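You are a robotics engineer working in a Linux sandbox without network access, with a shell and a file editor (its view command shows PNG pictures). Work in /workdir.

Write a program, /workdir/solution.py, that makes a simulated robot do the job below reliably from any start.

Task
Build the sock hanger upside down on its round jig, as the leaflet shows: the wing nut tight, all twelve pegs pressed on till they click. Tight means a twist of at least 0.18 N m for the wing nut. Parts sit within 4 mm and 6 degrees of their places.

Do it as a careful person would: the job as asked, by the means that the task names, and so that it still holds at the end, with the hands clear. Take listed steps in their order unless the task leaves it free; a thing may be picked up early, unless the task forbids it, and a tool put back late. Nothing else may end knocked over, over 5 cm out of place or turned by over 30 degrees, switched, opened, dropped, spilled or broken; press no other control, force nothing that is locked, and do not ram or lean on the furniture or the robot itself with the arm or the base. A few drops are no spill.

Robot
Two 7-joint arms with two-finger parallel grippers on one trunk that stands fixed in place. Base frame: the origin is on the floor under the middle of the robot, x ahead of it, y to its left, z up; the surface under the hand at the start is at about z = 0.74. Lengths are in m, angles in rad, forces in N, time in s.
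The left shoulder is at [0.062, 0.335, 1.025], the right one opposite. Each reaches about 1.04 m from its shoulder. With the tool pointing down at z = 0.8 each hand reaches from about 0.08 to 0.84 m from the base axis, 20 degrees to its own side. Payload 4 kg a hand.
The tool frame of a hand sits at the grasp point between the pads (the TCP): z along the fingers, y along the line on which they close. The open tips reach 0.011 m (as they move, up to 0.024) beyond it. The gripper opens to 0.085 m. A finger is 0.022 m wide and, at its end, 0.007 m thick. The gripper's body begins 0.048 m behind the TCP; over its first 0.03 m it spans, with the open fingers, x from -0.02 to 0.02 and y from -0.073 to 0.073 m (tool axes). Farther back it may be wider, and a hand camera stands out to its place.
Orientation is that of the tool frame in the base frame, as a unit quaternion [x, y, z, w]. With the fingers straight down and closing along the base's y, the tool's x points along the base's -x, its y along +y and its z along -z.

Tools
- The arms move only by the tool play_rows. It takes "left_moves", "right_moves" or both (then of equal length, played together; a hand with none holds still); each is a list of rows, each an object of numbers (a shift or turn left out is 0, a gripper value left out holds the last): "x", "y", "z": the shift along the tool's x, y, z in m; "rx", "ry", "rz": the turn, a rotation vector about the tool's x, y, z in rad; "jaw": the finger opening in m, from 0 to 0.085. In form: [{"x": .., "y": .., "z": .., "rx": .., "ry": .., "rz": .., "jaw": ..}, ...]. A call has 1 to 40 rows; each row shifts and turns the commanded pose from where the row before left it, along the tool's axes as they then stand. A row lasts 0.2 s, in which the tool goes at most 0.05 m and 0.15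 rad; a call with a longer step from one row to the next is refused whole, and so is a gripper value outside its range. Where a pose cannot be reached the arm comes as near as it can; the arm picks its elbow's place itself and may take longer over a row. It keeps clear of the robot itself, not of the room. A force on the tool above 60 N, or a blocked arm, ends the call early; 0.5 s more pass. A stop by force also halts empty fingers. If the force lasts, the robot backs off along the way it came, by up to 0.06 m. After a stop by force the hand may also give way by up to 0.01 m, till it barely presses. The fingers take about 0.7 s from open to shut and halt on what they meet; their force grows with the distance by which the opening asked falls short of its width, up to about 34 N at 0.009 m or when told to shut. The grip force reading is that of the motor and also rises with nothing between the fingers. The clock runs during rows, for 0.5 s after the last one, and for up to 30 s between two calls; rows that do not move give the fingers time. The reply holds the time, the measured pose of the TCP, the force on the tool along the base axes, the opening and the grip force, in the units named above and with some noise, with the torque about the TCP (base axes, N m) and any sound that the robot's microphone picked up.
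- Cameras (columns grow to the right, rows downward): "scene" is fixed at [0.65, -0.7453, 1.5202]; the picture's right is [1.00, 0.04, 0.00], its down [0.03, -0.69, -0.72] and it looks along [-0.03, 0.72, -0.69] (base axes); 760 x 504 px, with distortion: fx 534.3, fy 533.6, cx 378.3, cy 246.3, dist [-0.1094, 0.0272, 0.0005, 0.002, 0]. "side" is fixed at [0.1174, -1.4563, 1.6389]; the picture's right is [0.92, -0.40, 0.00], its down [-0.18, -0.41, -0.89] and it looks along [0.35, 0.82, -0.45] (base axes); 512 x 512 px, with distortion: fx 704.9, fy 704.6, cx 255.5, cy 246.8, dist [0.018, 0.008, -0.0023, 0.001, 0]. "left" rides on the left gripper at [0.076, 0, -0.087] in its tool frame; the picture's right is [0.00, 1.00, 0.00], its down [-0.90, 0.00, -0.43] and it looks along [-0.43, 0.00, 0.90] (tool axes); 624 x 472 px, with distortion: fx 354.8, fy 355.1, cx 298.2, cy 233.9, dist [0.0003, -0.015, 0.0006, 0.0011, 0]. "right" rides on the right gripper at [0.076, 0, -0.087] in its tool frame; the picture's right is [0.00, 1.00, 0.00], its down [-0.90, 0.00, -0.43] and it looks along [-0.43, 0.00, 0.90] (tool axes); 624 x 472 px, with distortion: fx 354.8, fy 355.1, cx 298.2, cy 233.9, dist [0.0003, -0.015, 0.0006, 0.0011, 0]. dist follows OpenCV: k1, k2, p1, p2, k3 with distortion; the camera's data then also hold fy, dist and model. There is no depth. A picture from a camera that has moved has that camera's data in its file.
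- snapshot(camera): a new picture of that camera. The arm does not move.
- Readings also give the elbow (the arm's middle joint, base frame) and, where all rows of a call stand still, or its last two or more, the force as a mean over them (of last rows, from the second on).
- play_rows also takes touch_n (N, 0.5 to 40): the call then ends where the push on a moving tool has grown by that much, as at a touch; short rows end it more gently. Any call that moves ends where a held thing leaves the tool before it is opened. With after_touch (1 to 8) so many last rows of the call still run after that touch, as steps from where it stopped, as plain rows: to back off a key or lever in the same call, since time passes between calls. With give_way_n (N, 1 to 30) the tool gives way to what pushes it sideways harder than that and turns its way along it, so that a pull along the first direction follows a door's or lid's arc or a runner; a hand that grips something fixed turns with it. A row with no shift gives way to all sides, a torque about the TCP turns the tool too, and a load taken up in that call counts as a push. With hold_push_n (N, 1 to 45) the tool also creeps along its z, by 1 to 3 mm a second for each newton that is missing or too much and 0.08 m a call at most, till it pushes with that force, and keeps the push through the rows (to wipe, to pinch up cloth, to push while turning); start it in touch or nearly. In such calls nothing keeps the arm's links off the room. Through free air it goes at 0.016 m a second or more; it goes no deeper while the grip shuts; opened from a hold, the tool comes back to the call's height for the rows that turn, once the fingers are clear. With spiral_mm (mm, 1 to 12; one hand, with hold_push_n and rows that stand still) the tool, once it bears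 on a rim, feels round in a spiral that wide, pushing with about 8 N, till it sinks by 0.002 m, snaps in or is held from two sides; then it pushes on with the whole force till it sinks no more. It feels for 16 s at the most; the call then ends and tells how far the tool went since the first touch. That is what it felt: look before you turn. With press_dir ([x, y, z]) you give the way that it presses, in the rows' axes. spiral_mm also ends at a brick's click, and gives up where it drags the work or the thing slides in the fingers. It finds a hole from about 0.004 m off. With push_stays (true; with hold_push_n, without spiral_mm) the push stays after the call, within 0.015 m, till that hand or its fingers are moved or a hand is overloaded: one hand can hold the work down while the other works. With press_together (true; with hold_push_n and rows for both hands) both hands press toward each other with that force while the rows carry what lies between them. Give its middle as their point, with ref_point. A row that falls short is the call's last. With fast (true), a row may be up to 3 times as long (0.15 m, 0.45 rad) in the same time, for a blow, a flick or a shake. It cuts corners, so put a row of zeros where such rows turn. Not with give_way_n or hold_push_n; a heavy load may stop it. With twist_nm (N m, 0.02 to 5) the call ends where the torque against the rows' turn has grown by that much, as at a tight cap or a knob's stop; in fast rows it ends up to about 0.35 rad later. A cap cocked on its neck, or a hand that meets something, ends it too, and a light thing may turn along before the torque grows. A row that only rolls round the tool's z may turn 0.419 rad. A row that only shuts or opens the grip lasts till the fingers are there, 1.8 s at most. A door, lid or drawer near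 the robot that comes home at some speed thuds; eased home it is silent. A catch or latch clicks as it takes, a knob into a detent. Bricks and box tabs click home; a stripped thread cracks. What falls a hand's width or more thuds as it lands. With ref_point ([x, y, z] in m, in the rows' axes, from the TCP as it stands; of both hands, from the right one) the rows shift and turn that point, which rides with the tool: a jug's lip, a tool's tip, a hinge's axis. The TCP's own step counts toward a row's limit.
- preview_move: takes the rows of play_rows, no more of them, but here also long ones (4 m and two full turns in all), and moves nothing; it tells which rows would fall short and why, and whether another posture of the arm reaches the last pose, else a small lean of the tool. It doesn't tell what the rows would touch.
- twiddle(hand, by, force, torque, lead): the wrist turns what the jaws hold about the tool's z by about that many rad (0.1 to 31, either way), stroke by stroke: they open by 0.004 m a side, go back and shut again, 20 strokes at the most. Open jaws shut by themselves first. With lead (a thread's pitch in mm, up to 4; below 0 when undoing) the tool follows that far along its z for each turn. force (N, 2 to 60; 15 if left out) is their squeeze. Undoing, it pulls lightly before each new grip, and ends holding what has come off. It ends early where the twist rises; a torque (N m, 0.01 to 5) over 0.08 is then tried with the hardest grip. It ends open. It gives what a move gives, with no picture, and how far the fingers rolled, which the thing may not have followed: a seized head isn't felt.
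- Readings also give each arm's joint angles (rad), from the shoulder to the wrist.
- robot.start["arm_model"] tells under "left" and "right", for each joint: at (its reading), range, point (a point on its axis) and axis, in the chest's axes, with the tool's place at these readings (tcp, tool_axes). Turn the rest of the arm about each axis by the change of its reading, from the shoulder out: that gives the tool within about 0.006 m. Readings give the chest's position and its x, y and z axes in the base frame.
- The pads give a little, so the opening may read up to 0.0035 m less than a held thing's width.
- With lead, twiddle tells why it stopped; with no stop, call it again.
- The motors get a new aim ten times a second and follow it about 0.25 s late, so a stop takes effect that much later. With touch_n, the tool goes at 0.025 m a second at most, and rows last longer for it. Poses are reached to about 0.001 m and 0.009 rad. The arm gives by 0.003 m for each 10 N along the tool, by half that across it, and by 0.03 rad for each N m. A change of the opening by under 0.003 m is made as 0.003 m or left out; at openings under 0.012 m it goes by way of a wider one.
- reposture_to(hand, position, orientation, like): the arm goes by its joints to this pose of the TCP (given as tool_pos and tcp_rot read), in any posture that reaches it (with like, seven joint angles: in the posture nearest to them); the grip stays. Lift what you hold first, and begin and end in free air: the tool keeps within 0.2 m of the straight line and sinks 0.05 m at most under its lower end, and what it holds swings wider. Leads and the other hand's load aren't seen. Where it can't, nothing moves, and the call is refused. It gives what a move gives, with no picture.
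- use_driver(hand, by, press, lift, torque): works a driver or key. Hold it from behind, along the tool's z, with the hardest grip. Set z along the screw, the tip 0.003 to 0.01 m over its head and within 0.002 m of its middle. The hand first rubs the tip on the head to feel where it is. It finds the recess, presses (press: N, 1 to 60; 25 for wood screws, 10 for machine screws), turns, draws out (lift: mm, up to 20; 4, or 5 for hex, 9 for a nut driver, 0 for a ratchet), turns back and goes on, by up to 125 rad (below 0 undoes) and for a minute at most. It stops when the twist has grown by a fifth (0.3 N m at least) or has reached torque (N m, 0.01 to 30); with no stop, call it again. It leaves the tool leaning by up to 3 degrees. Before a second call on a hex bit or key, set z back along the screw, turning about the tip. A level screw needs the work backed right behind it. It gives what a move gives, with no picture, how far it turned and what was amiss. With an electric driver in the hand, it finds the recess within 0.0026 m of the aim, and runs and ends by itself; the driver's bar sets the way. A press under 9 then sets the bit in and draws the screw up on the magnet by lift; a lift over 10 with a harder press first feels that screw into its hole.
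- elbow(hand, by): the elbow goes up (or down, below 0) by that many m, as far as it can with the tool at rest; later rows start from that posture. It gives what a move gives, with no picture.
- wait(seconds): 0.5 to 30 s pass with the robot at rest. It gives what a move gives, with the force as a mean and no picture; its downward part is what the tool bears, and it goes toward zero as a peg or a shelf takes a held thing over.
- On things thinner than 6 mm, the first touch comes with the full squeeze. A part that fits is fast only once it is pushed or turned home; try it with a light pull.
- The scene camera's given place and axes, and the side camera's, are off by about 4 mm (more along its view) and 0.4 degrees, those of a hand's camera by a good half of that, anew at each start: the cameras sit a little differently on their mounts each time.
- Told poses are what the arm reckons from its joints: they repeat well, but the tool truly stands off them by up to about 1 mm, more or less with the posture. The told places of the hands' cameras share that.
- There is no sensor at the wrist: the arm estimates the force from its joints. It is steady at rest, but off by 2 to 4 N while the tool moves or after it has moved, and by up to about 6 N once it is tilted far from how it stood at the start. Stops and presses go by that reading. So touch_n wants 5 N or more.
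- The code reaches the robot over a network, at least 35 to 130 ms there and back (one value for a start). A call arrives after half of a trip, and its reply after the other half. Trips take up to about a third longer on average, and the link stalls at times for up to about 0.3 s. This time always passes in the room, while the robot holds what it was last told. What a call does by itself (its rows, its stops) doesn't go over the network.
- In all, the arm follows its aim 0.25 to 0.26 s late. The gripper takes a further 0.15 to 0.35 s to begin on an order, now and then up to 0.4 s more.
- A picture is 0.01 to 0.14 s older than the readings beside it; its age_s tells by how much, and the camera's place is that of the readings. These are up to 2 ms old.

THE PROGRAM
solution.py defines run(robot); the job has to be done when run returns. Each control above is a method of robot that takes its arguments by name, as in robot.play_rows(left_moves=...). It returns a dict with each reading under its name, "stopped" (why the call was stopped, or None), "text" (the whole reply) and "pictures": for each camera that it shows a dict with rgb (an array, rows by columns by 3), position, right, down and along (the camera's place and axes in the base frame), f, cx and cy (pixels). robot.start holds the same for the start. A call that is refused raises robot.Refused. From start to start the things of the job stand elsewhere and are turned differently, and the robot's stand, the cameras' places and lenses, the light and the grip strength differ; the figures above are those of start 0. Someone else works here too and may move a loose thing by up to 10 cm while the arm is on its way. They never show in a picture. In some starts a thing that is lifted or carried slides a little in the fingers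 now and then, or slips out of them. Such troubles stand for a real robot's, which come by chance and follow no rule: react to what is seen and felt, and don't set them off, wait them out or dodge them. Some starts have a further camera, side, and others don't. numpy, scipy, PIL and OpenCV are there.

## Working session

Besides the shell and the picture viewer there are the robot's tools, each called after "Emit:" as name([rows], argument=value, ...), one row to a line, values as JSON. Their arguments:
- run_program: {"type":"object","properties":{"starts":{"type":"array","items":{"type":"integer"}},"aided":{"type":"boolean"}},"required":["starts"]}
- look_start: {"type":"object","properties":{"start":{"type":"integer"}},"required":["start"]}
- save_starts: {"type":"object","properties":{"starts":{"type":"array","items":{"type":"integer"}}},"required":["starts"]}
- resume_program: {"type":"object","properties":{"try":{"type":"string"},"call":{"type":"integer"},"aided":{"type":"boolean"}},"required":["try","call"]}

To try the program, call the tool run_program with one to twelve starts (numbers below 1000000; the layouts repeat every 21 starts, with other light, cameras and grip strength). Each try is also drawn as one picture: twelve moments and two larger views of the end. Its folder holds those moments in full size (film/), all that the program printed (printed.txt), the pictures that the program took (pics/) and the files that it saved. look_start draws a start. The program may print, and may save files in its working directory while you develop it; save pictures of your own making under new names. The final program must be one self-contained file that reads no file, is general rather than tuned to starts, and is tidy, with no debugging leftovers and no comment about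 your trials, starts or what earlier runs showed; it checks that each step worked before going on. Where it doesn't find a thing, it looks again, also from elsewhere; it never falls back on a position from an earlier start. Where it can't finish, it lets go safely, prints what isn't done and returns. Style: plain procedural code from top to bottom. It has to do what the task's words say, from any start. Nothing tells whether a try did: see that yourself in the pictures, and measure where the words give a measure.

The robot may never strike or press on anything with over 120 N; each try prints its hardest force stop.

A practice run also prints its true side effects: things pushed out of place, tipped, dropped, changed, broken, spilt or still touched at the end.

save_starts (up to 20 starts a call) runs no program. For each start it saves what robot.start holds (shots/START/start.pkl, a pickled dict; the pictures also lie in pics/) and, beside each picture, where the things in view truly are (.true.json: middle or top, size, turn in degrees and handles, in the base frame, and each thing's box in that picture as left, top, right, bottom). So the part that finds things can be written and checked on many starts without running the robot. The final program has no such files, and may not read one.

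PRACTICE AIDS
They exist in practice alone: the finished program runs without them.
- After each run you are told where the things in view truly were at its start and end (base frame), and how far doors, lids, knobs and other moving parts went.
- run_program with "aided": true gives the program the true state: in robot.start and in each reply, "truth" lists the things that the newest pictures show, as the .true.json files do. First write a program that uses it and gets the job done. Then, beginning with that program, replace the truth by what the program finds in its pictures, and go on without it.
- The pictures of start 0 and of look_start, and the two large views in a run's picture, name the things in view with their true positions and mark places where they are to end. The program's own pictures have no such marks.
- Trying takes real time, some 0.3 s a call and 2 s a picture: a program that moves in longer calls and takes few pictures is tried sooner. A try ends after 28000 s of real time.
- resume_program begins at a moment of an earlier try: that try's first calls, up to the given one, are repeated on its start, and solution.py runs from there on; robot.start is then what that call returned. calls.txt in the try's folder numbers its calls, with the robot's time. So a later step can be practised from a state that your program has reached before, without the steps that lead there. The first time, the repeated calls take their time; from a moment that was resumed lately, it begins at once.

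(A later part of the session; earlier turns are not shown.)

Emit:
run_program(starts=[1,15,8,21,35,36,37,38,39,40,42,43])

```text
start 1: the program ran to its end; ended at 1346 s after 681 calls; force stops 0; side effects: none; picture: runs/027_start1/film.png
truly, at the start (base frame, m): hanger arm middle [0.53, 0.277, 0.75], turned 83.0 degrees; hanger arm middle [0.592, 0.237, 0.75], turned 93.0 degrees; hanger arm middle [0.631, 0.308, 0.75], turned 84.0 degrees; hanger arm middle [0.688, 0.231, 0.75], turned 87.0 degrees; hanger arm middle [0.723, 0.25, 0.75], turned 89.0 degrees; hanger arm middle [0.778, 0.25, 0.75], turned 89.0 degrees; hub cover middle [0.759, -0.192, 0.744], turned -67.0 degrees; hanger peg middle [0.555, -0.218, 0.784], turned -90.0 degrees; hanger peg middle [0.555, -0.266, 0.784], turned -90.0 degrees; hanger peg middle [0.555, -0.314, 0.784], turned -90.0 degrees; hanger peg middle [0.555, -0.362, 0.784], turned -90.0 degrees; hanger peg middle [0.61, -0.218, 0.784], turned -90.0 degrees; hanger peg middle [0.61, -0.266, 0.784], turned -90.0 degrees; hanger peg middle [0.61, -0.314, 0.784], turned -90.0 degrees; hanger peg middle [0.61, -0.362, 0.784], turned -90.0 degrees; hanger peg middle [0.665, -0.218, 0.784], turned -90.0 degrees
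truly, at the end (base frame, m): hanger arm middle [0.755, -0.04, 0.833], turned -31.0 degrees; hanger arm middle [0.616, 0.046, 0.833], turned 148.0 degrees; hanger arm middle [0.683, -0.079, 0.833], turned -91.0 degrees; hanger arm middle [0.686, 0.084, 0.833], turned 89.0 degrees; hanger arm middle [0.613, -0.037, 0.833], turned -151.0 degrees; hanger arm middle [0.758, 0.04, 0.833], turned 26.0 degrees; hub cover middle [0.685, 0.002, 0.838], turned 17.0 degrees; hanger peg middle [0.757, -0.041, 0.868], turned 149.0 degrees; hanger peg middle [0.565, -0.064, 0.868], turned -150.0 degrees; hanger peg middle [0.801, -0.068, 0.868], turned -32.0 degrees; hanger peg middle [0.57, 0.074, 0.868], turned 148.0 degrees; hanger peg middle [0.686, 0.086, 0.868], turned -89.0 degrees; hanger peg middle [0.683, -0.081, 0.868], turned 89.0 degrees; hanger peg middle [0.807, 0.064, 0.869], turned 26.0 degrees; hanger peg middle [0.681, -0.133, 0.868], turned 89.0 degrees; hanger peg middle [0.761, 0.041, 0.869], turned -153.0 degrees
loss 68; loss 111; loss 489; loss 527;

start 15: the program ran to its end; ended at 1297 s after 679 calls; force stops 0; side effects: none; picture: runs/027_start15/film.png
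truly, at the start (base frame, m): hanger arm middle [0.514, 0.293, 0.75], turned 95.0 degrees; hanger arm middle [0.578, 0.218, 0.75], turned 79.0 degrees; hanger arm middle [0.627, 0.262, 0.75], turned 94.0 degrees; hanger arm middle [0.666, 0.241, 0.75], turned 88.0 degrees; hanger arm middle [0.731, 0.251, 0.75], turned 86.0 degrees; hanger arm middle [0.767, 0.257, 0.75], turned 91.0 degrees; hub cover middle [0.859, -0.24, 0.744], turned -87.0 degrees; hanger peg middle [0.555, -0.218, 0.784], turned -90.0 degrees; hanger peg middle [0.555, -0.266, 0.784], turned -90.0 degrees; hanger peg middle [0.555, -0.314, 0.784], turned -90.0 degrees; hanger peg middle [0.555, -0.362, 0.784], turned -90.0 degrees; hanger peg middle [0.61, -0.218, 0.784], turned -90.0 degrees; hanger peg middle [0.61, -0.266, 0.784], turned -90.0 degrees; hanger peg middle [0.61, -0.314, 0.784], turned -90.0 degrees; hanger peg middle [0.61, -0.362, 0.784], turned -90.0 degrees; hanger peg middle [0.665, -0.218, 0.784], turned -90.0 degrees
truly, at the end (base frame, m): hanger arm middle [0.757, -0.041, 0.833], turned -30.0 degrees; hanger arm middle [0.615, -0.041, 0.833], turned -150.0 degrees; hanger arm middle [0.754, 0.045, 0.833], turned 35.0 degrees; hanger arm middle [0.687, 0.082, 0.833], turned 89.0 degrees; hanger arm middle [0.615, 0.041, 0.833], turned 149.0 degrees; hanger arm middle [0.686, -0.082, 0.833], turned -90.0 degrees; hub cover middle [0.685, 0.0, 0.838], turned -60.0 degrees; hanger peg middle [0.687, 0.084, 0.868], turned -90.0 degrees; hanger peg middle [0.613, -0.042, 0.868], turned -150.0 degrees; hanger peg middle [0.687, 0.136, 0.868], turned -90.0 degrees; hanger peg middle [0.567, -0.068, 0.869], turned 30.0 degrees; hanger peg middle [0.759, -0.042, 0.868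], turned 150.0 degrees; hanger peg middle [0.614, 0.043, 0.868], turned -30.0 degrees; hanger peg middle [0.804, -0.068, 0.868], turned 150.0 degrees; hanger peg middle [0.569, 0.069, 0.868], turned -30.0 degrees; hanger peg middle [0.756, 0.046, 0.869], turned 35.0 degrees
loss 135;

start 8: the program ran to its end; ended at 1850 s after 972 calls; force stops 0; side effects: sd hub was pushed out of place; picture: runs/027_start8/film.png
truly, at the start (base frame, m): hanger arm middle [0.535, 0.233, 0.75], turned 93.0 degrees; hanger arm middle [0.581, 0.279, 0.75], turned 89.0 degrees; hanger arm middle [0.638, 0.25, 0.75], turned 90.0 degrees; hanger arm middle [0.684, 0.248, 0.75], turned 99.0 degrees; hanger arm middle [0.856, 0.159, 0.75], turned 109.0 degrees; hanger arm middle [0.758, 0.259, 0.75], turned 89.0 degrees; hub cover middle [0.819, -0.248, 0.744], turned -72.0 degrees; hanger peg middle [0.555, -0.218, 0.784], turned -90.0 degrees; hanger peg middle [0.555, -0.266, 0.784], turned -90.0 degrees; hanger peg middle [0.555, -0.314, 0.784], turned -90.0 degrees; hanger peg middle [0.555, -0.362, 0.784], turned -90.0 degrees; hanger peg middle [0.61, -0.218, 0.784], turned -90.0 degrees; hanger peg middle [0.61, -0.266, 0.784], turned -90.0 degrees; hanger peg middle [0.61, -0.314, 0.784], turned -90.0 degrees; hanger peg middle [0.61, -0.362, 0.784], turned -90.0 degrees; hanger peg middle [0.665, -0.218, 0.784], turned -90.0 degrees
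truly, at the end (base frame, m): hanger arm middle [0.831, -0.208, 0.808], turned -4.0 degrees; hanger arm middle [0.798, -0.142, 0.844], turned 50.0 degrees; hanger arm middle [0.715, -0.138, 0.851], turned 118.0 degrees; hanger arm middle [0.784, -0.267, 0.78], turned -62.0 degrees; hanger arm middle [0.669, -0.198, 0.821], turned 177.0 degrees; hanger arm middle [0.703, -0.262, 0.786], turned -128.0 degrees; hub cover middle [0.749, -0.205, 0.82], turned 12.0 degrees; hanger peg middle [0.83, -0.227, 0.841], turned -155.0 degrees; hanger peg middle [0.705, -0.28, 0.817], turned -128.0 degrees; hanger peg middle [0.767, -0.299, 0.774], turned 62.0 degrees; hanger peg middle [0.555, -0.362, 0.784], turned -90.0 degrees; hanger peg middle [0.716, -0.152, 0.883], turned -60.0 degrees; hanger peg middle [0.788, -0.285, 0.811], turned 117.0 degrees; hanger peg middle [0.938, -0.195, 0.746], turned 52.0 degrees; hanger peg middle [0.61, -0.362, 0.784], turned -91.0 degrees; hanger peg middle [0.801, -0.157, 0.876], turned 50.0 degrees
loss 30; loss 474; loss 908; loss 942; Stopped, because the next peg does not go into its place. Not fitted: 6 x peg.

start 21: the program ran to its end; ended at 2223 s after 1073 calls; force stops 0; side effects: none; picture: runs/027_start21/film.png
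truly, at the start (base frame, m): hanger arm middle [0.512, 0.276, 0.75], turned 88.0 degrees; hanger arm middle [0.566, 0.163, 0.75], turned 110.0 degrees; hanger arm middle [0.628, 0.294, 0.75], turned 83.0 degrees; hanger arm middle [0.686, 0.257, 0.75], turned 86.0 degrees; hanger arm middle [0.844, 0.207, 0.75], turned 98.0 degrees; hanger arm middle [0.788, 0.227, 0.75], turned 87.0 degrees; hub cover middle [0.765, -0.194, 0.744], turned -100.0 degrees; hanger peg middle [0.555, -0.218, 0.784], turned -90.0 degrees; hanger peg middle [0.555, -0.266, 0.784], turned -90.0 degrees; hanger peg middle [0.555, -0.314, 0.784], turned -90.0 degrees; hanger peg middle [0.555, -0.362, 0.784], turned -90.0 degrees; hanger peg middle [0.61, -0.218, 0.784], turned -90.0 degrees; hanger peg middle [0.61, -0.266, 0.784], turned -90.0 degrees; hanger peg middle [0.61, -0.314, 0.784], turned -90.0 degrees; hanger peg middle [0.61, -0.362, 0.784], turned -90.0 degrees; hanger peg middle [0.665, -0.218, 0.784], turned -90.0 degrees
truly, at the end (base frame, m): hanger arm middle [0.615, 0.045, 0.833], turned 149.0 degrees; hanger arm middle [0.614, -0.038, 0.833], turned -150.0 degrees; hanger arm middle [0.756, -0.039, 0.833], turned -30.0 degrees; hanger arm middle [0.686, 0.085, 0.833], turned 89.0 degrees; hanger arm middle [0.685, -0.079, 0.833], turned -90.0 degrees; hanger arm middle [0.757, 0.042, 0.833], turned 29.0 degrees; hub cover middle [0.685, 0.003, 0.838], turned -15.0 degrees; hanger peg middle [0.567, -0.065, 0.868], turned -150.0 degrees; hanger peg middle [0.685, -0.081, 0.868], turned -90.0 degrees; hanger peg middle [0.803, -0.066, 0.868], turned -32.0 degrees; hanger peg middle [0.568, 0.072, 0.868], turned -30.0 degrees; hanger peg middle [0.686, 0.087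, 0.868], turned -89.0 degrees; hanger peg middle [0.613, 0.046, 0.868], turned -30.0 degrees; hanger peg middle [0.806, 0.069, 0.869], turned 28.0 degrees; hanger peg middle [0.685, -0.133, 0.868], turned -91.0 degrees; hanger peg middle [0.759, 0.043, 0.868], turned -151.0 degrees
loss 74; loss 166; loss 186; loss 379; loss 399; loss 463; loss 483; loss 499; loss 525; loss 543; loss 781; loss 980; loss 1000;

start 35: the program ran to its end; ended at 1235 s after 700 calls; force stops 0; side effects: none; picture: runs/027_start35/film.png
truly, at the start (base frame, m): hanger arm middle [0.542, 0.323, 0.75], turned 88.0 degrees; hanger arm middle [0.582, 0.169, 0.75], turned 101.0 degrees; hanger arm middle [0.609, 0.32, 0.75], turned 71.0 degrees; hanger arm middle [0.683, 0.252, 0.75], turned 96.0 degrees; hanger arm middle [0.862, 0.148, 0.75], turned 59.0 degrees; hanger arm middle [0.742, 0.255, 0.75], turned 107.0 degrees; hub cover middle [0.766, -0.198, 0.744], turned -98.0 degrees; hanger peg middle [0.555, -0.218, 0.784], turned -90.0 degrees; hanger peg middle [0.555, -0.266, 0.784], turned -90.0 degrees; hanger peg middle [0.555, -0.314, 0.784], turned -90.0 degrees; hanger peg middle [0.555, -0.362, 0.784], turned -90.0 degrees; hanger peg middle [0.61, -0.218, 0.784], turned -90.0 degrees; hanger peg middle [0.61, -0.266, 0.784], turned -90.0 degrees; hanger peg middle [0.61, -0.314, 0.784], turned -90.0 degrees; hanger peg middle [0.61, -0.362, 0.784], turned -90.0 degrees; hanger peg middle [0.665, -0.218, 0.784], turned -90.0 degrees
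truly, at the end (base frame, m): hanger arm middle [0.757, 0.041, 0.833], turned 29.0 degrees; hanger arm middle [0.616, 0.046, 0.833], turned 148.0 degrees; hanger arm middle [0.753, -0.043, 0.833], turned -34.0 degrees; hanger arm middle [0.687, 0.084, 0.833], turned 89.0 degrees; hanger arm middle [0.682, -0.08, 0.833], turned -92.0 degrees; hanger arm middle [0.614, -0.037, 0.833], turned -151.0 degrees; hub cover middle [0.685, 0.002, 0.838], turned -14.0 degrees; hanger peg middle [0.755, -0.044, 0.868], turned 147.0 degrees; hanger peg middle [0.612, -0.038, 0.868], turned -151.0 degrees; hanger peg middle [0.688, 0.138, 0.868], turned 90.0 degrees; hanger peg middle [0.566, -0.064, 0.868], turned 29.0 degrees; hanger peg middle [0.687, 0.086, 0.868], turned -91.0 degrees; hanger peg middle [0.615, 0.047, 0.868], turned -32.0 degrees; hanger peg middle [0.798, -0.073, 0.868], turned 146.0 degrees; hanger peg middle [0.57, 0.075, 0.868], turned -32.0 degrees; hanger peg middle [0.759, 0.042, 0.868], turned 29.0 degrees

start 36: the program ran to its end; ended at 1469 s after 736 calls; force stops 0; side effects: none; picture: runs/027_start36/film.png
truly, at the start (base frame, m): hanger arm middle [0.514, 0.293, 0.75], turned 95.0 degrees; hanger arm middle [0.578, 0.218, 0.75], turned 79.0 degrees; hanger arm middle [0.627, 0.262, 0.75], turned 94.0 degrees; hanger arm middle [0.666, 0.241, 0.75], turned 88.0 degrees; hanger arm middle [0.731, 0.251, 0.75], turned 86.0 degrees; hanger arm middle [0.767, 0.257, 0.75], turned 91.0 degrees; hub cover middle [0.859, -0.24, 0.744], turned -87.0 degrees; hanger peg middle [0.555, -0.218, 0.784], turned -90.0 degrees; hanger peg middle [0.555, -0.266, 0.784], turned -90.0 degrees; hanger peg middle [0.555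, -0.314, 0.784], turned -90.0 degrees; hanger peg middle [0.555, -0.362, 0.784], turned -90.0 degrees; hanger peg middle [0.61, -0.218, 0.784], turned -90.0 degrees; hanger peg middle [0.61, -0.266, 0.784], turned -90.0 degrees; hanger peg middle [0.61, -0.314, 0.784], turned -90.0 degrees; hanger peg middle [0.61, -0.362, 0.784], turned -90.0 degrees; hanger peg middle [0.665, -0.218, 0.784], turned -90.0 degrees
truly, at the end (base frame, m): hanger arm middle [0.757, -0.037, 0.833], turned -29.0 degrees; hanger arm middle [0.685, 0.085, 0.833], turned 90.0 degrees; hanger arm middle [0.615, -0.04, 0.833], turned -149.0 degrees; hanger arm middle [0.686, -0.079, 0.833], turned -90.0 degrees; hanger arm middle [0.756, 0.044, 0.833], turned 30.0 degrees; hanger arm middle [0.614, 0.044, 0.833], turned 150.0 degrees; hub cover middle [0.685, 0.002, 0.838], turned -56.0 degrees; hanger peg middle [0.685, 0.087, 0.868], turned -89.0 degrees; hanger peg middle [0.613, -0.041, 0.868], turned -149.0 degrees; hanger peg middle [0.686, 0.139, 0.868], turned -89.0 degrees; hanger peg middle [0.569, -0.068, 0.868], turned -149.0 degrees; hanger peg middle [0.758, -0.038, 0.868], turned -29.0 degrees; hanger peg middle [0.612, 0.045, 0.868], turned 151.0 degrees; hanger peg middle [0.804, -0.063, 0.868], turned -31.0 degrees; hanger peg middle [0.567, 0.071, 0.868], turned 150.0 degrees; hanger peg middle [0.758, 0.045, 0.868], turned 30.0 degrees
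loss 36; loss 140; loss 222; loss 677;

start 37: the program ran to its end; ended at 2215 s after 780 calls; force stops 0; side effects: none; picture: runs/027_start37/film.png
truly, at the start (base frame, m): hanger arm middle [0.534, 0.286, 0.75], turned 82.0 degrees; hanger arm middle [0.58, 0.286, 0.75], turned 93.0 degrees; hanger arm middle [0.625, 0.242, 0.75], turned 81.0 degrees; hanger arm middle [0.682, 0.277, 0.75], turned 98.0 degrees; hanger arm middle [0.731, 0.205, 0.75], turned 85.0 degrees; hanger arm middle [0.861, 0.24, 0.75], turned 121.0 degrees; hub cover middle [0.822, -0.205, 0.744], turned -99.0 degrees; hanger peg middle [0.555, -0.218, 0.784], turned -90.0 degrees; hanger peg middle [0.555, -0.266, 0.784], turned -90.0 degrees; hanger peg middle [0.555, -0.314, 0.784], turned -90.0 degrees; hanger peg middle [0.555, -0.362, 0.784], turned -90.0 degrees; hanger peg middle [0.61, -0.218, 0.784], turned -90.0 degrees; hanger peg middle [0.61, -0.266, 0.784], turned -90.0 degrees; hanger peg middle [0.61, -0.314, 0.784], turned -90.0 degrees; hanger peg middle [0.61, -0.362, 0.784], turned -90.0 degrees; hanger peg middle [0.665, -0.218, 0.784], turned -90.0 degrees
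truly, at the end (base frame, m): hanger arm middle [0.756, 0.042, 0.832], turned 30.0 degrees; hanger arm middle [0.756, -0.041, 0.833], turned -31.0 degrees; hanger arm middle [0.613, -0.038, 0.833], turned -151.0 degrees; hanger arm middle [0.616, 0.045, 0.833], turned 148.0 degrees; hanger arm middle [0.686, 0.083, 0.833], turned 89.0 degrees; hanger arm middle [0.684, -0.08, 0.833], turned -90.0 degrees; hub cover middle [0.684, 0.002, 0.838], turned -38.0 degrees; hanger peg middle [0.686, 0.085, 0.868], turned -90.0 degrees; hanger peg middle [0.612, -0.039, 0.868], turned -150.0 degrees; hanger peg middle [0.687, 0.137, 0.868], turned -90.0 degrees; hanger peg middle [0.566, -0.064, 0.868], turned 29.0 degrees; hanger peg middle [0.757, -0.042, 0.868], turned 149.0 degrees; hanger peg middle [0.614, 0.047, 0.868], turned -32.0 degrees; hanger peg middle [0.802, -0.068, 0.868], turned 149.0 degrees; hanger peg middle [0.57, 0.075, 0.868], turned -32.0 degrees; hanger peg middle [0.759, 0.043, 0.869], turned 29.0 degrees
loss 157; loss 190; loss 217; loss 604;

start 38: the program ran to its end; ended at 1768 s after 839 calls; force stops 0; side effects: none; picture: runs/027_start38/film.png
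truly, at the start (base frame, m): hanger arm middle [0.534, 0.226, 0.75], turned 80.0 degrees; hanger arm middle [0.592, 0.249, 0.75], turned 94.0 degrees; hanger arm middle [0.637, 0.293, 0.75], turned 85.0 degrees; hanger arm middle [0.674, 0.249, 0.75], turned 91.0 degrees; hanger arm middle [0.715, 0.302, 0.75], turned 84.0 degrees; hanger arm middle [0.847, 0.299, 0.75], turned 69.0 degrees; hub cover middle [0.775, -0.2, 0.744], turned -103.0 degrees; hanger peg middle [0.555, -0.218, 0.784], turned -90.0 degrees; hanger peg middle [0.555, -0.266, 0.784], turned -90.0 degrees; hanger peg middle [0.555, -0.314, 0.784], turned -90.0 degrees; hanger peg middle [0.555, -0.362, 0.784], turned -90.0 degrees; hanger peg middle [0.61, -0.218, 0.784], turned -90.0 degrees; hanger peg middle [0.61, -0.266, 0.784], turned -90.0 degrees; hanger peg middle [0.61, -0.314, 0.784], turned -90.0 degrees; hanger peg middle [0.61, -0.362, 0.784], turned -90.0 degrees; hanger peg middle [0.665, -0.218, 0.784], turned -90.0 degrees
truly, at the end (base frame, m): hanger arm middle [0.756, -0.044, 0.833], turned -32.0 degrees; hanger arm middle [0.688, 0.081, 0.833], turned 88.0 degrees; hanger arm middle [0.682, -0.082, 0.833], turned -92.0 degrees; hanger arm middle [0.613, -0.039, 0.833], turned -152.0 degrees; hanger arm middle [0.758, 0.038, 0.833], turned 27.0 degrees; hanger arm middle [0.617, 0.044, 0.833], turned 147.0 degrees; hub cover middle [0.686, -0.001, 0.838], turned -46.0 degrees; hanger peg middle [0.757, -0.045, 0.868], turned 147.0 degrees; hanger peg middle [0.611, -0.04, 0.868], turned -152.0 degrees; hanger peg middle [0.69, 0.135, 0.868], turned 89.0 degrees; hanger peg middle [0.565, -0.064, 0.868], turned -152.0 degrees; hanger peg middle [0.688, 0.083,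 0.868], turned -91.0 degrees; hanger peg middle [0.682, -0.084, 0.868], turned 87.0 degrees; hanger peg middle [0.801, -0.073, 0.868], turned -33.0 degrees; hanger peg middle [0.572, 0.073, 0.868], turned -33.0 degrees; hanger peg middle [0.76, 0.039, 0.868], turned 27.0 degrees
loss 183; loss 236; loss 262; loss 280; loss 298; loss 760; loss 798;

start 39: the program ran to its end; ended at 1113 s after 633 calls; force stops 0; side effects: none; picture: runs/027_start39/film.png
truly, at the start (base frame, m): hanger arm middle [0.529, 0.298, 0.75], turned 84.0 degrees; hanger arm middle [0.584, 0.292, 0.75], turned 90.0 degrees; hanger arm middle [0.621, 0.295, 0.75], turned 94.0 degrees; hanger arm middle [0.675, 0.243, 0.75], turned 83.0 degrees; hanger arm middle [0.723, 0.246, 0.75], turned 91.0 degrees; hanger arm middle [0.768, 0.252, 0.75], turned 91.0 degrees; hub cover middle [0.801, -0.236, 0.744], turned -90.0 degrees; hanger peg middle [0.555, -0.218, 0.784], turned -90.0 degrees; hanger peg middle [0.555, -0.266, 0.784], turned -90.0 degrees; hanger peg middle [0.555, -0.314, 0.784], turned -90.0 degrees; hanger peg middle [0.555, -0.362, 0.784], turned -90.0 degrees; hanger peg middle [0.61, -0.218, 0.784], turned -90.0 degrees; hanger peg middle [0.61, -0.266, 0.784], turned -90.0 degrees; hanger peg middle [0.61, -0.314, 0.784], turned -90.0 degrees; hanger peg middle [0.61, -0.362, 0.784], turned -90.0 degrees; hanger peg middle [0.665, -0.218, 0.784], turned -90.0 degrees
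truly, at the end (base frame, m): hanger arm middle [0.683, -0.082, 0.833], turned -92.0 degrees; hanger arm middle [0.757, 0.038, 0.833], turned 29.0 degrees; hanger arm middle [0.755, -0.043, 0.833], turned -31.0 degrees; hanger arm middle [0.688, 0.081, 0.833], turned 88.0 degrees; hanger arm middle [0.613, -0.04, 0.833], turned -152.0 degrees; hanger arm middle [0.615, 0.041, 0.833], turned 149.0 degrees; hub cover middle [0.685, -0.002, 0.838], turned -62.0 degrees; hanger peg middle [0.757, -0.044, 0.868], turned -31.0 degrees; hanger peg middle [0.611, -0.041, 0.868], turned -151.0 degrees; hanger peg middle [0.802, -0.071, 0.868], turned -32.0 degrees; hanger peg middle [0.566, -0.066, 0.868], turned 28.0 degrees; hanger peg middle [0.688, 0.083, 0.868], turned 89.0 degrees; hanger peg middle [0.683, -0.084, 0.869], turned 89.0 degrees; hanger peg middle [0.689, 0.135, 0.868], turned 89.0 degrees; hanger peg middle [0.682, -0.136, 0.868], turned 88.0 degrees; hanger peg middle [0.759, 0.039, 0.868], turned -152.0 degrees
loss 353;

start 40: the program ran to its end; ended at 1096 s after 616 calls; force stops 0; side effects: none; picture: runs/027_start40/film.png
truly, at the start (base frame, m): hanger arm middle [0.528, 0.202, 0.75], turned 102.0 degrees; hanger arm middle [0.585, 0.319, 0.75], turned 92.0 degrees; hanger arm middle [0.64, 0.288, 0.75], turned 89.0 degrees; hanger arm middle [0.689, 0.24, 0.75], turned 90.0 degrees; hanger arm middle [0.832, 0.277, 0.75], turned 109.0 degrees; hanger arm middle [0.728, 0.305, 0.75], turned 82.0 degrees; hub cover middle [0.838, -0.097, 0.744], turned -70.0 degrees; hanger peg middle [0.555, -0.218, 0.784], turned -90.0 degrees; hanger peg middle [0.555, -0.266, 0.784], turned -90.0 degrees; hanger peg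 middle [0.555, -0.314, 0.784], turned -90.0 degrees; hanger peg middle [0.555, -0.362, 0.784], turned -90.0 degrees; hanger peg middle [0.61, -0.218, 0.784], turned -90.0 degrees; hanger peg middle [0.61, -0.266, 0.784], turned -90.0 degrees; hanger peg middle [0.61, -0.314, 0.784], turned -90.0 degrees; hanger peg middle [0.61, -0.362, 0.784], turned -90.0 degrees; hanger peg middle [0.665, -0.218, 0.784], turned -90.0 degrees
truly, at the end (base frame, m): hanger arm middle [0.613, -0.038, 0.833], turned -151.0 degrees; hanger arm middle [0.682, -0.08, 0.833], turned -92.0 degrees; hanger arm middle [0.754, -0.042, 0.833], turned -32.0 degrees; hanger arm middle [0.687, 0.083, 0.833], turned 89.0 degrees; hanger arm middle [0.615, 0.045, 0.833], turned 148.0 degrees; hanger arm middle [0.757, 0.039, 0.833], turned 27.0 degrees; hub cover middle [0.685, 0.001, 0.838], turned -106.0 degrees; hanger peg middle [0.756, -0.043, 0.868], turned 148.0 degrees; hanger peg middle [0.611, -0.038, 0.868], turned 28.0 degrees; hanger peg middle [0.8, -0.07, 0.868], turned -33.0 degrees; hanger peg middle [0.564, -0.064, 0.868], turned 29.0 degrees; hanger peg middle [0.687, 0.085, 0.868], turned -91.0 degrees; hanger peg middle [0.682, -0.082, 0.868], turned 88.0 degrees; hanger peg middle [0.688, 0.137, 0.868], turned -90.0 degrees; hanger peg middle [0.68, -0.134, 0.868], turned 88.0 degrees; hanger peg middle [0.76, 0.041, 0.869], turned -152.0 degrees
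loss 159;

start 42: the program ran to its end; ended at 1153 s after 630 calls; force stops 0; side effects: none; picture: runs/027_start42/film.png
truly, at the start (base frame, m): hanger arm middle [0.512, 0.276, 0.75], turned 88.0 degrees; hanger arm middle [0.566, 0.163, 0.75], turned 110.0 degrees; hanger arm middle [0.628, 0.294, 0.75], turned 83.0 degrees; hanger arm middle [0.686, 0.257, 0.75], turned 86.0 degrees; hanger arm middle [0.844, 0.207, 0.75], turned 98.0 degrees; hanger arm middle [0.788, 0.227, 0.75], turned 87.0 degrees; hub cover middle [0.765, -0.194, 0.744], turned -100.0 degrees; hanger peg middle [0.555, -0.218, 0.784], turned -90.0 degrees; hanger peg middle [0.555, -0.266, 0.784], turned -90.0 degrees; hanger peg middle [0.555, -0.314, 0.784], turned -90.0 degrees; hanger peg middle [0.555, -0.362, 0.784], turned -90.0 degrees; hanger peg middle [0.61, -0.218, 0.784], turned -90.0 degrees; hanger peg middle [0.61, -0.266, 0.784], turned -90.0 degrees; hanger peg middle [0.61, -0.314, 0.784], turned -90.0 degrees; hanger peg middle [0.61, -0.362, 0.784], turned -90.0 degrees; hanger peg middle [0.665, -0.218, 0.784], turned -90.0 degrees
truly, at the end (base frame, m): hanger arm middle [0.759, 0.038, 0.833], turned 28.0 degrees; hanger arm middle [0.615, -0.04, 0.833], turned -151.0 degrees; hanger arm middle [0.757, -0.042, 0.833], turned -30.0 degrees; hanger arm middle [0.688, 0.082, 0.833], turned 89.0 degrees; hanger arm middle [0.617, 0.043, 0.833], turned 148.0 degrees; hanger arm middle [0.683, -0.082, 0.833], turned -92.0 degrees; hub cover middle [0.686, -0.001, 0.838], turned -43.0 degrees; hanger peg middle [0.758, -0.043, 0.868], turned 148.0 degrees; hanger peg middle [0.613, -0.041, 0.868], turned -151.0 degrees; hanger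 peg middle [0.689, 0.136, 0.868], turned 90.0 degrees; hanger peg middle [0.567, -0.067, 0.868], turned 30.0 degrees; hanger peg middle [0.688, 0.084, 0.868], turned -90.0 degrees; hanger peg middle [0.683, -0.084, 0.868], turned 88.0 degrees; hanger peg middle [0.803, -0.07, 0.868], turned -32.0 degrees; hanger peg middle [0.57, 0.072, 0.868], turned -31.0 degrees; hanger peg middle [0.761, 0.039, 0.868], turned 28.0 degrees
loss 114;

start 43: the program ran to its end; ended at 1105 s after 582 calls; force stops 0; side effects: none; picture: runs/027_start43/film.png
truly, at the start (base frame, m): hanger arm middle [0.53, 0.276, 0.75], turned 83.0 degrees; hanger arm middle [0.593, 0.237, 0.75], turned 93.0 degrees; hanger arm middle [0.631, 0.308, 0.75], turned 84.0 degrees; hanger arm middle [0.688, 0.231, 0.75], turned 87.0 degrees; hanger arm middle [0.723, 0.25, 0.75], turned 89.0 degrees; hanger arm middle [0.778, 0.25, 0.75], turned 89.0 degrees; hub cover middle [0.758, -0.192, 0.744], turned -67.0 degrees; hanger peg middle [0.555, -0.218, 0.784], turned -90.0 degrees; hanger peg middle [0.555, -0.266, 0.784], turned -90.0 degrees; hanger peg middle [0.555, -0.314, 0.784], turned -90.0 degrees; hanger peg middle [0.555, -0.362, 0.784], turned -90.0 degrees; hanger peg middle [0.61, -0.218, 0.784], turned -90.0 degrees; hanger peg middle [0.61, -0.266, 0.784], turned -90.0 degrees; hanger peg middle [0.61, -0.314, 0.784], turned -90.0 degrees; hanger peg middle [0.61, -0.362, 0.784], turned -90.0 degrees; hanger peg middle [0.665, -0.218, 0.784], turned -90.0 degrees
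truly, at the end (base frame, m): hanger arm middle [0.757, 0.041, 0.833], turned 29.0 degrees; hanger arm middle [0.616, 0.045, 0.833], turned 149.0 degrees; hanger arm middle [0.755, -0.041, 0.833], turned -32.0 degrees; hanger arm middle [0.686, 0.084, 0.833], turned 90.0 degrees; hanger arm middle [0.614, -0.037, 0.833], turned -151.0 degrees; hanger arm middle [0.684, -0.079, 0.833], turned -91.0 degrees; hub cover middle [0.685, 0.003, 0.838], turned 18.0 degrees; hanger peg middle [0.757, -0.042, 0.868], turned 148.0 degrees; hanger peg middle [0.612, -0.038, 0.868], turned -150.0 degrees; hanger peg middle [0.686, 0.138, 0.868], turned 91.0 degrees; hanger peg middle [0.567, -0.064, 0.869], turned 29.0 degrees; hanger peg middle [0.686, 0.086, 0.868], turned -89.0 degrees; hanger peg middle [0.614, 0.046, 0.868], turned -32.0 degrees; hanger peg middle [0.801, -0.07, 0.868], turned 147.0 degrees; hanger peg middle [0.569, 0.073, 0.869], turned 149.0 degrees; hanger peg middle [0.76, 0.043, 0.869], turned -151.0 degrees
loss 133;
```

```bash
cd /workdir; cp -r src tmp/src_027; python sm.py 027
```

```text
027_start1 W1978 ok19 snaps12/12 skew 2.2 1.6 2.2 0.2 3.9 4.2 > 1.1 1. 0.7 -0.4 0.6 0.4 | LOSS@68(pick_up arm ) hunt@74 put@104:arm LOSS@111(pick_up arm ) hunt@117 put@143:arm put@215:nut LOSS@489(line_up peg) unlined@491 hunt@497 LOSS@527(pick_up peg ) hunt@533 put@657:peg
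027_start15 W1869 ok19 snaps12/12 skew 4.4 2.1 3.1 3.2 5.1 3.4 > -0.5 0.2 -0.1 -0.4 5.3 0.1 | put@109:arm LOSS@135(pick_up arm ) hunt@141 put@154:arm put@205:nut
027_start21 W2861 ok19 snaps12/12 skew 3.5 3.3 3. 2.9 1.5 2.9 > 0.3 0.1 1.1 1.2 0.7 0.7 | LOSS@74(line_up arm) unlined@76 hunt@82 put@106:arm put@138:arm LOSS@166(pick_up arm ) hunt@174 put@181:arm LOSS@186(let_go) hunt@192 unlined@202 back@202 put@202:arm back@237 put@237:arm back@268 put@268:arm back@299 put@299:arm back@332 put@332:arm back@365 put@365:arm heard@379:thud LOSS@379(line_up arm) unlined@381 hunt@387 put@394:arm LOSS@399(let_go) hunt@405 put@449:nut heard@463:thud LOSS@463(line_up wing nut) unlined@465 hunt@471 LOSS@483(pick_up wing nut ) hunt@491 put@498:nut heard@499:thud LOSS@499(put_down wing nut)
027_start35 W2033 ok19 snaps12/34 skew 1.2 0.5 0.1 1.1 2.2 0.3 > 1.1 1.3 0.8 1.4 0. 0.5 | put@126:arm put@177:nut nosnap@387:9.2 nosnap@391:9.4 nosnap@395:9.3 nosnap@399:9.6 nosnap@403:9.7 nosnap@407:9.7 nosnap@411:9.9 nosnap@502:9.2 nosnap@507:9.3 nosnap@512:9.1 nosnap@517:9.5 nosnap@522:9.4 nosnap@526:9.4 nosnap@531:9.5 nosnap@538:8.4 nosnap@554:9.4 nosnap@558:9.3 nosnap@563:9.3 nosnap@568:8.7 nosnap@573:8.7 nosnap@578:8.7 nosnap@583:8.9
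027_start36 W1977 ok19 snaps12/12 skew  0.3 -2.8 1.8 -2.2 0.5 1.3 > -1.4 0.2 -0.8 -1.2 -0.4 -0.8 | LOSS@36(line_up arm) unlined@38 hunt@44 put@106:arm put@135:arm LOSS@140(let_go) hunt@146 put@170:arm put@221:nut LOSS@222(put_down wing nut) hunt@230 put@237:nut heard@677:thud LOSS@677(line_up peg) unlined@679 hunt@685
027_start37 W3276 ok19 snaps12/12 skew 3. 0.7 3.3 1.1 1.4 1.4 > 0.8 1. -0.1 1.3 1.5 1.  | hunt@34 LOSS@157(pick_up arm ) hunt@163 LOSS@190(line_up arm) unlined@192 hunt@198 LOSS@217(pick_up arm ) hunt@223 put@299:arm put@352:nut LOSS@604(line_up peg) unlined@606 hunt@612
027_start38 W2441 ok19 snaps12/19 skew 5.6 5.8 5.1 6.1 6.6 6.1 > 0.2 -0.1 0.6 -0.2 -0.1 0.4 | back@58 put@58:arm put@145:arm put@176:arm LOSS@183(pick_up arm ) hunt@189 LOSS@236(line_up wing nut) unlined@238 hunt@244 put@257:nut LOSS@262(let_go) hunt@268 put@275:nut LOSS@280(let_go) hunt@286 put@293:nut LOSS@298(let_go) hunt@304 put@311:nut nosnap@572:9.2 nosnap@576:9.1 nosnap@580:9.3 nosnap@584:9.1 nosnap@588:9.3 nosnap@592:9.4 nosnap@596:9.3 heard@760:thud LOSS@760(line_up peg) unlined@762 hunt@768 put@793:peg LOSS@798(let_go) hunt@804 put@811:peg
027_start39 W1736 ok19 snaps12/20 skew  0.1 0. 0.3 1.3 -0.4 0.4 > 0.3 0.9 0.9 1.1 0.2 1.  | put@126:arm put@177:nut LOSS@353(line_up peg) unlined@355 hunt@361 nosnap@478:9.5 nosnap@483:9.1 nosnap@488:9.0 nosnap@492:9.1 nosnap@496:9.1 nosnap@500:9.3 nosnap@504:9.6 nosnap@576:8.3 unlined@608 back@608 put@608:peg
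027_start40 W1548 ok19 snaps12/12 skew 3.2 2.9 2.9 2.4 3.2 4.4 > 0.8 0.9 0.7 1.3 0.7 0.6 | put@128:arm drag@153 LOSS@159(drag cover) hunt@165 put@189:nut
027_start42 W1681 ok19 snaps12/12 skew 3. 3.8 4.1 3.2 4.1 4.1 > 1. 0.5 0.4 0.9 -0.1 0.1 | put@107:arm LOSS@114(pick_up arm ) hunt@120 put@146:arm put@197:nut STOP@517
027_start43 W1609 ok19 snaps12/12 skew 2.5 1.9 3.6 3.1 1.6 0.6 > 1.4 1.3 0.6 -0.2 1.2 1.2 | put@126:arm LOSS@133(pick_up arm ) hunt@139 put@185:nut
027_start8 W2959 ok13 snaps6/44 skew 1.8 3. 5.3 3.2 4.8 3.5 > 0.8 1.1 0.5 1.4 0.6 1.  | LOSS@30(pick_up arm ) hunt@36 put@138:arm LOSS@474(line_up peg) unlined@476 hunt@482 nosnap@506:8.5 nosnap@511:8.5 nosnap@516:8.5 nosnap@521:8.6 nosnap@526:8.7 nosnap@531:8.5 nosnap@536:8.5 nosnap@543:7.2 nosnap@553:9.2 nosnap@558:9.1 nosnap@563:9.1 nosnap@568:9.2 nosnap@573:9.2 nosnap@578:9.1 nosnap@583:9.1 nosnap@590:7.9 back@590 put@590:peg nosnap@612:-5.6 nosnap@621:-5.0 back@621 put@621:peg nosnap@641:-5.5 nosnap@648:-4.9 back@648 put@648:peg nosnap@670:-5.0 nosnap@679:-4.8 back@679 put@679:peg nosnap@701:-4.6 nosnap@708:-5.0 back@708 put@708:peg
```

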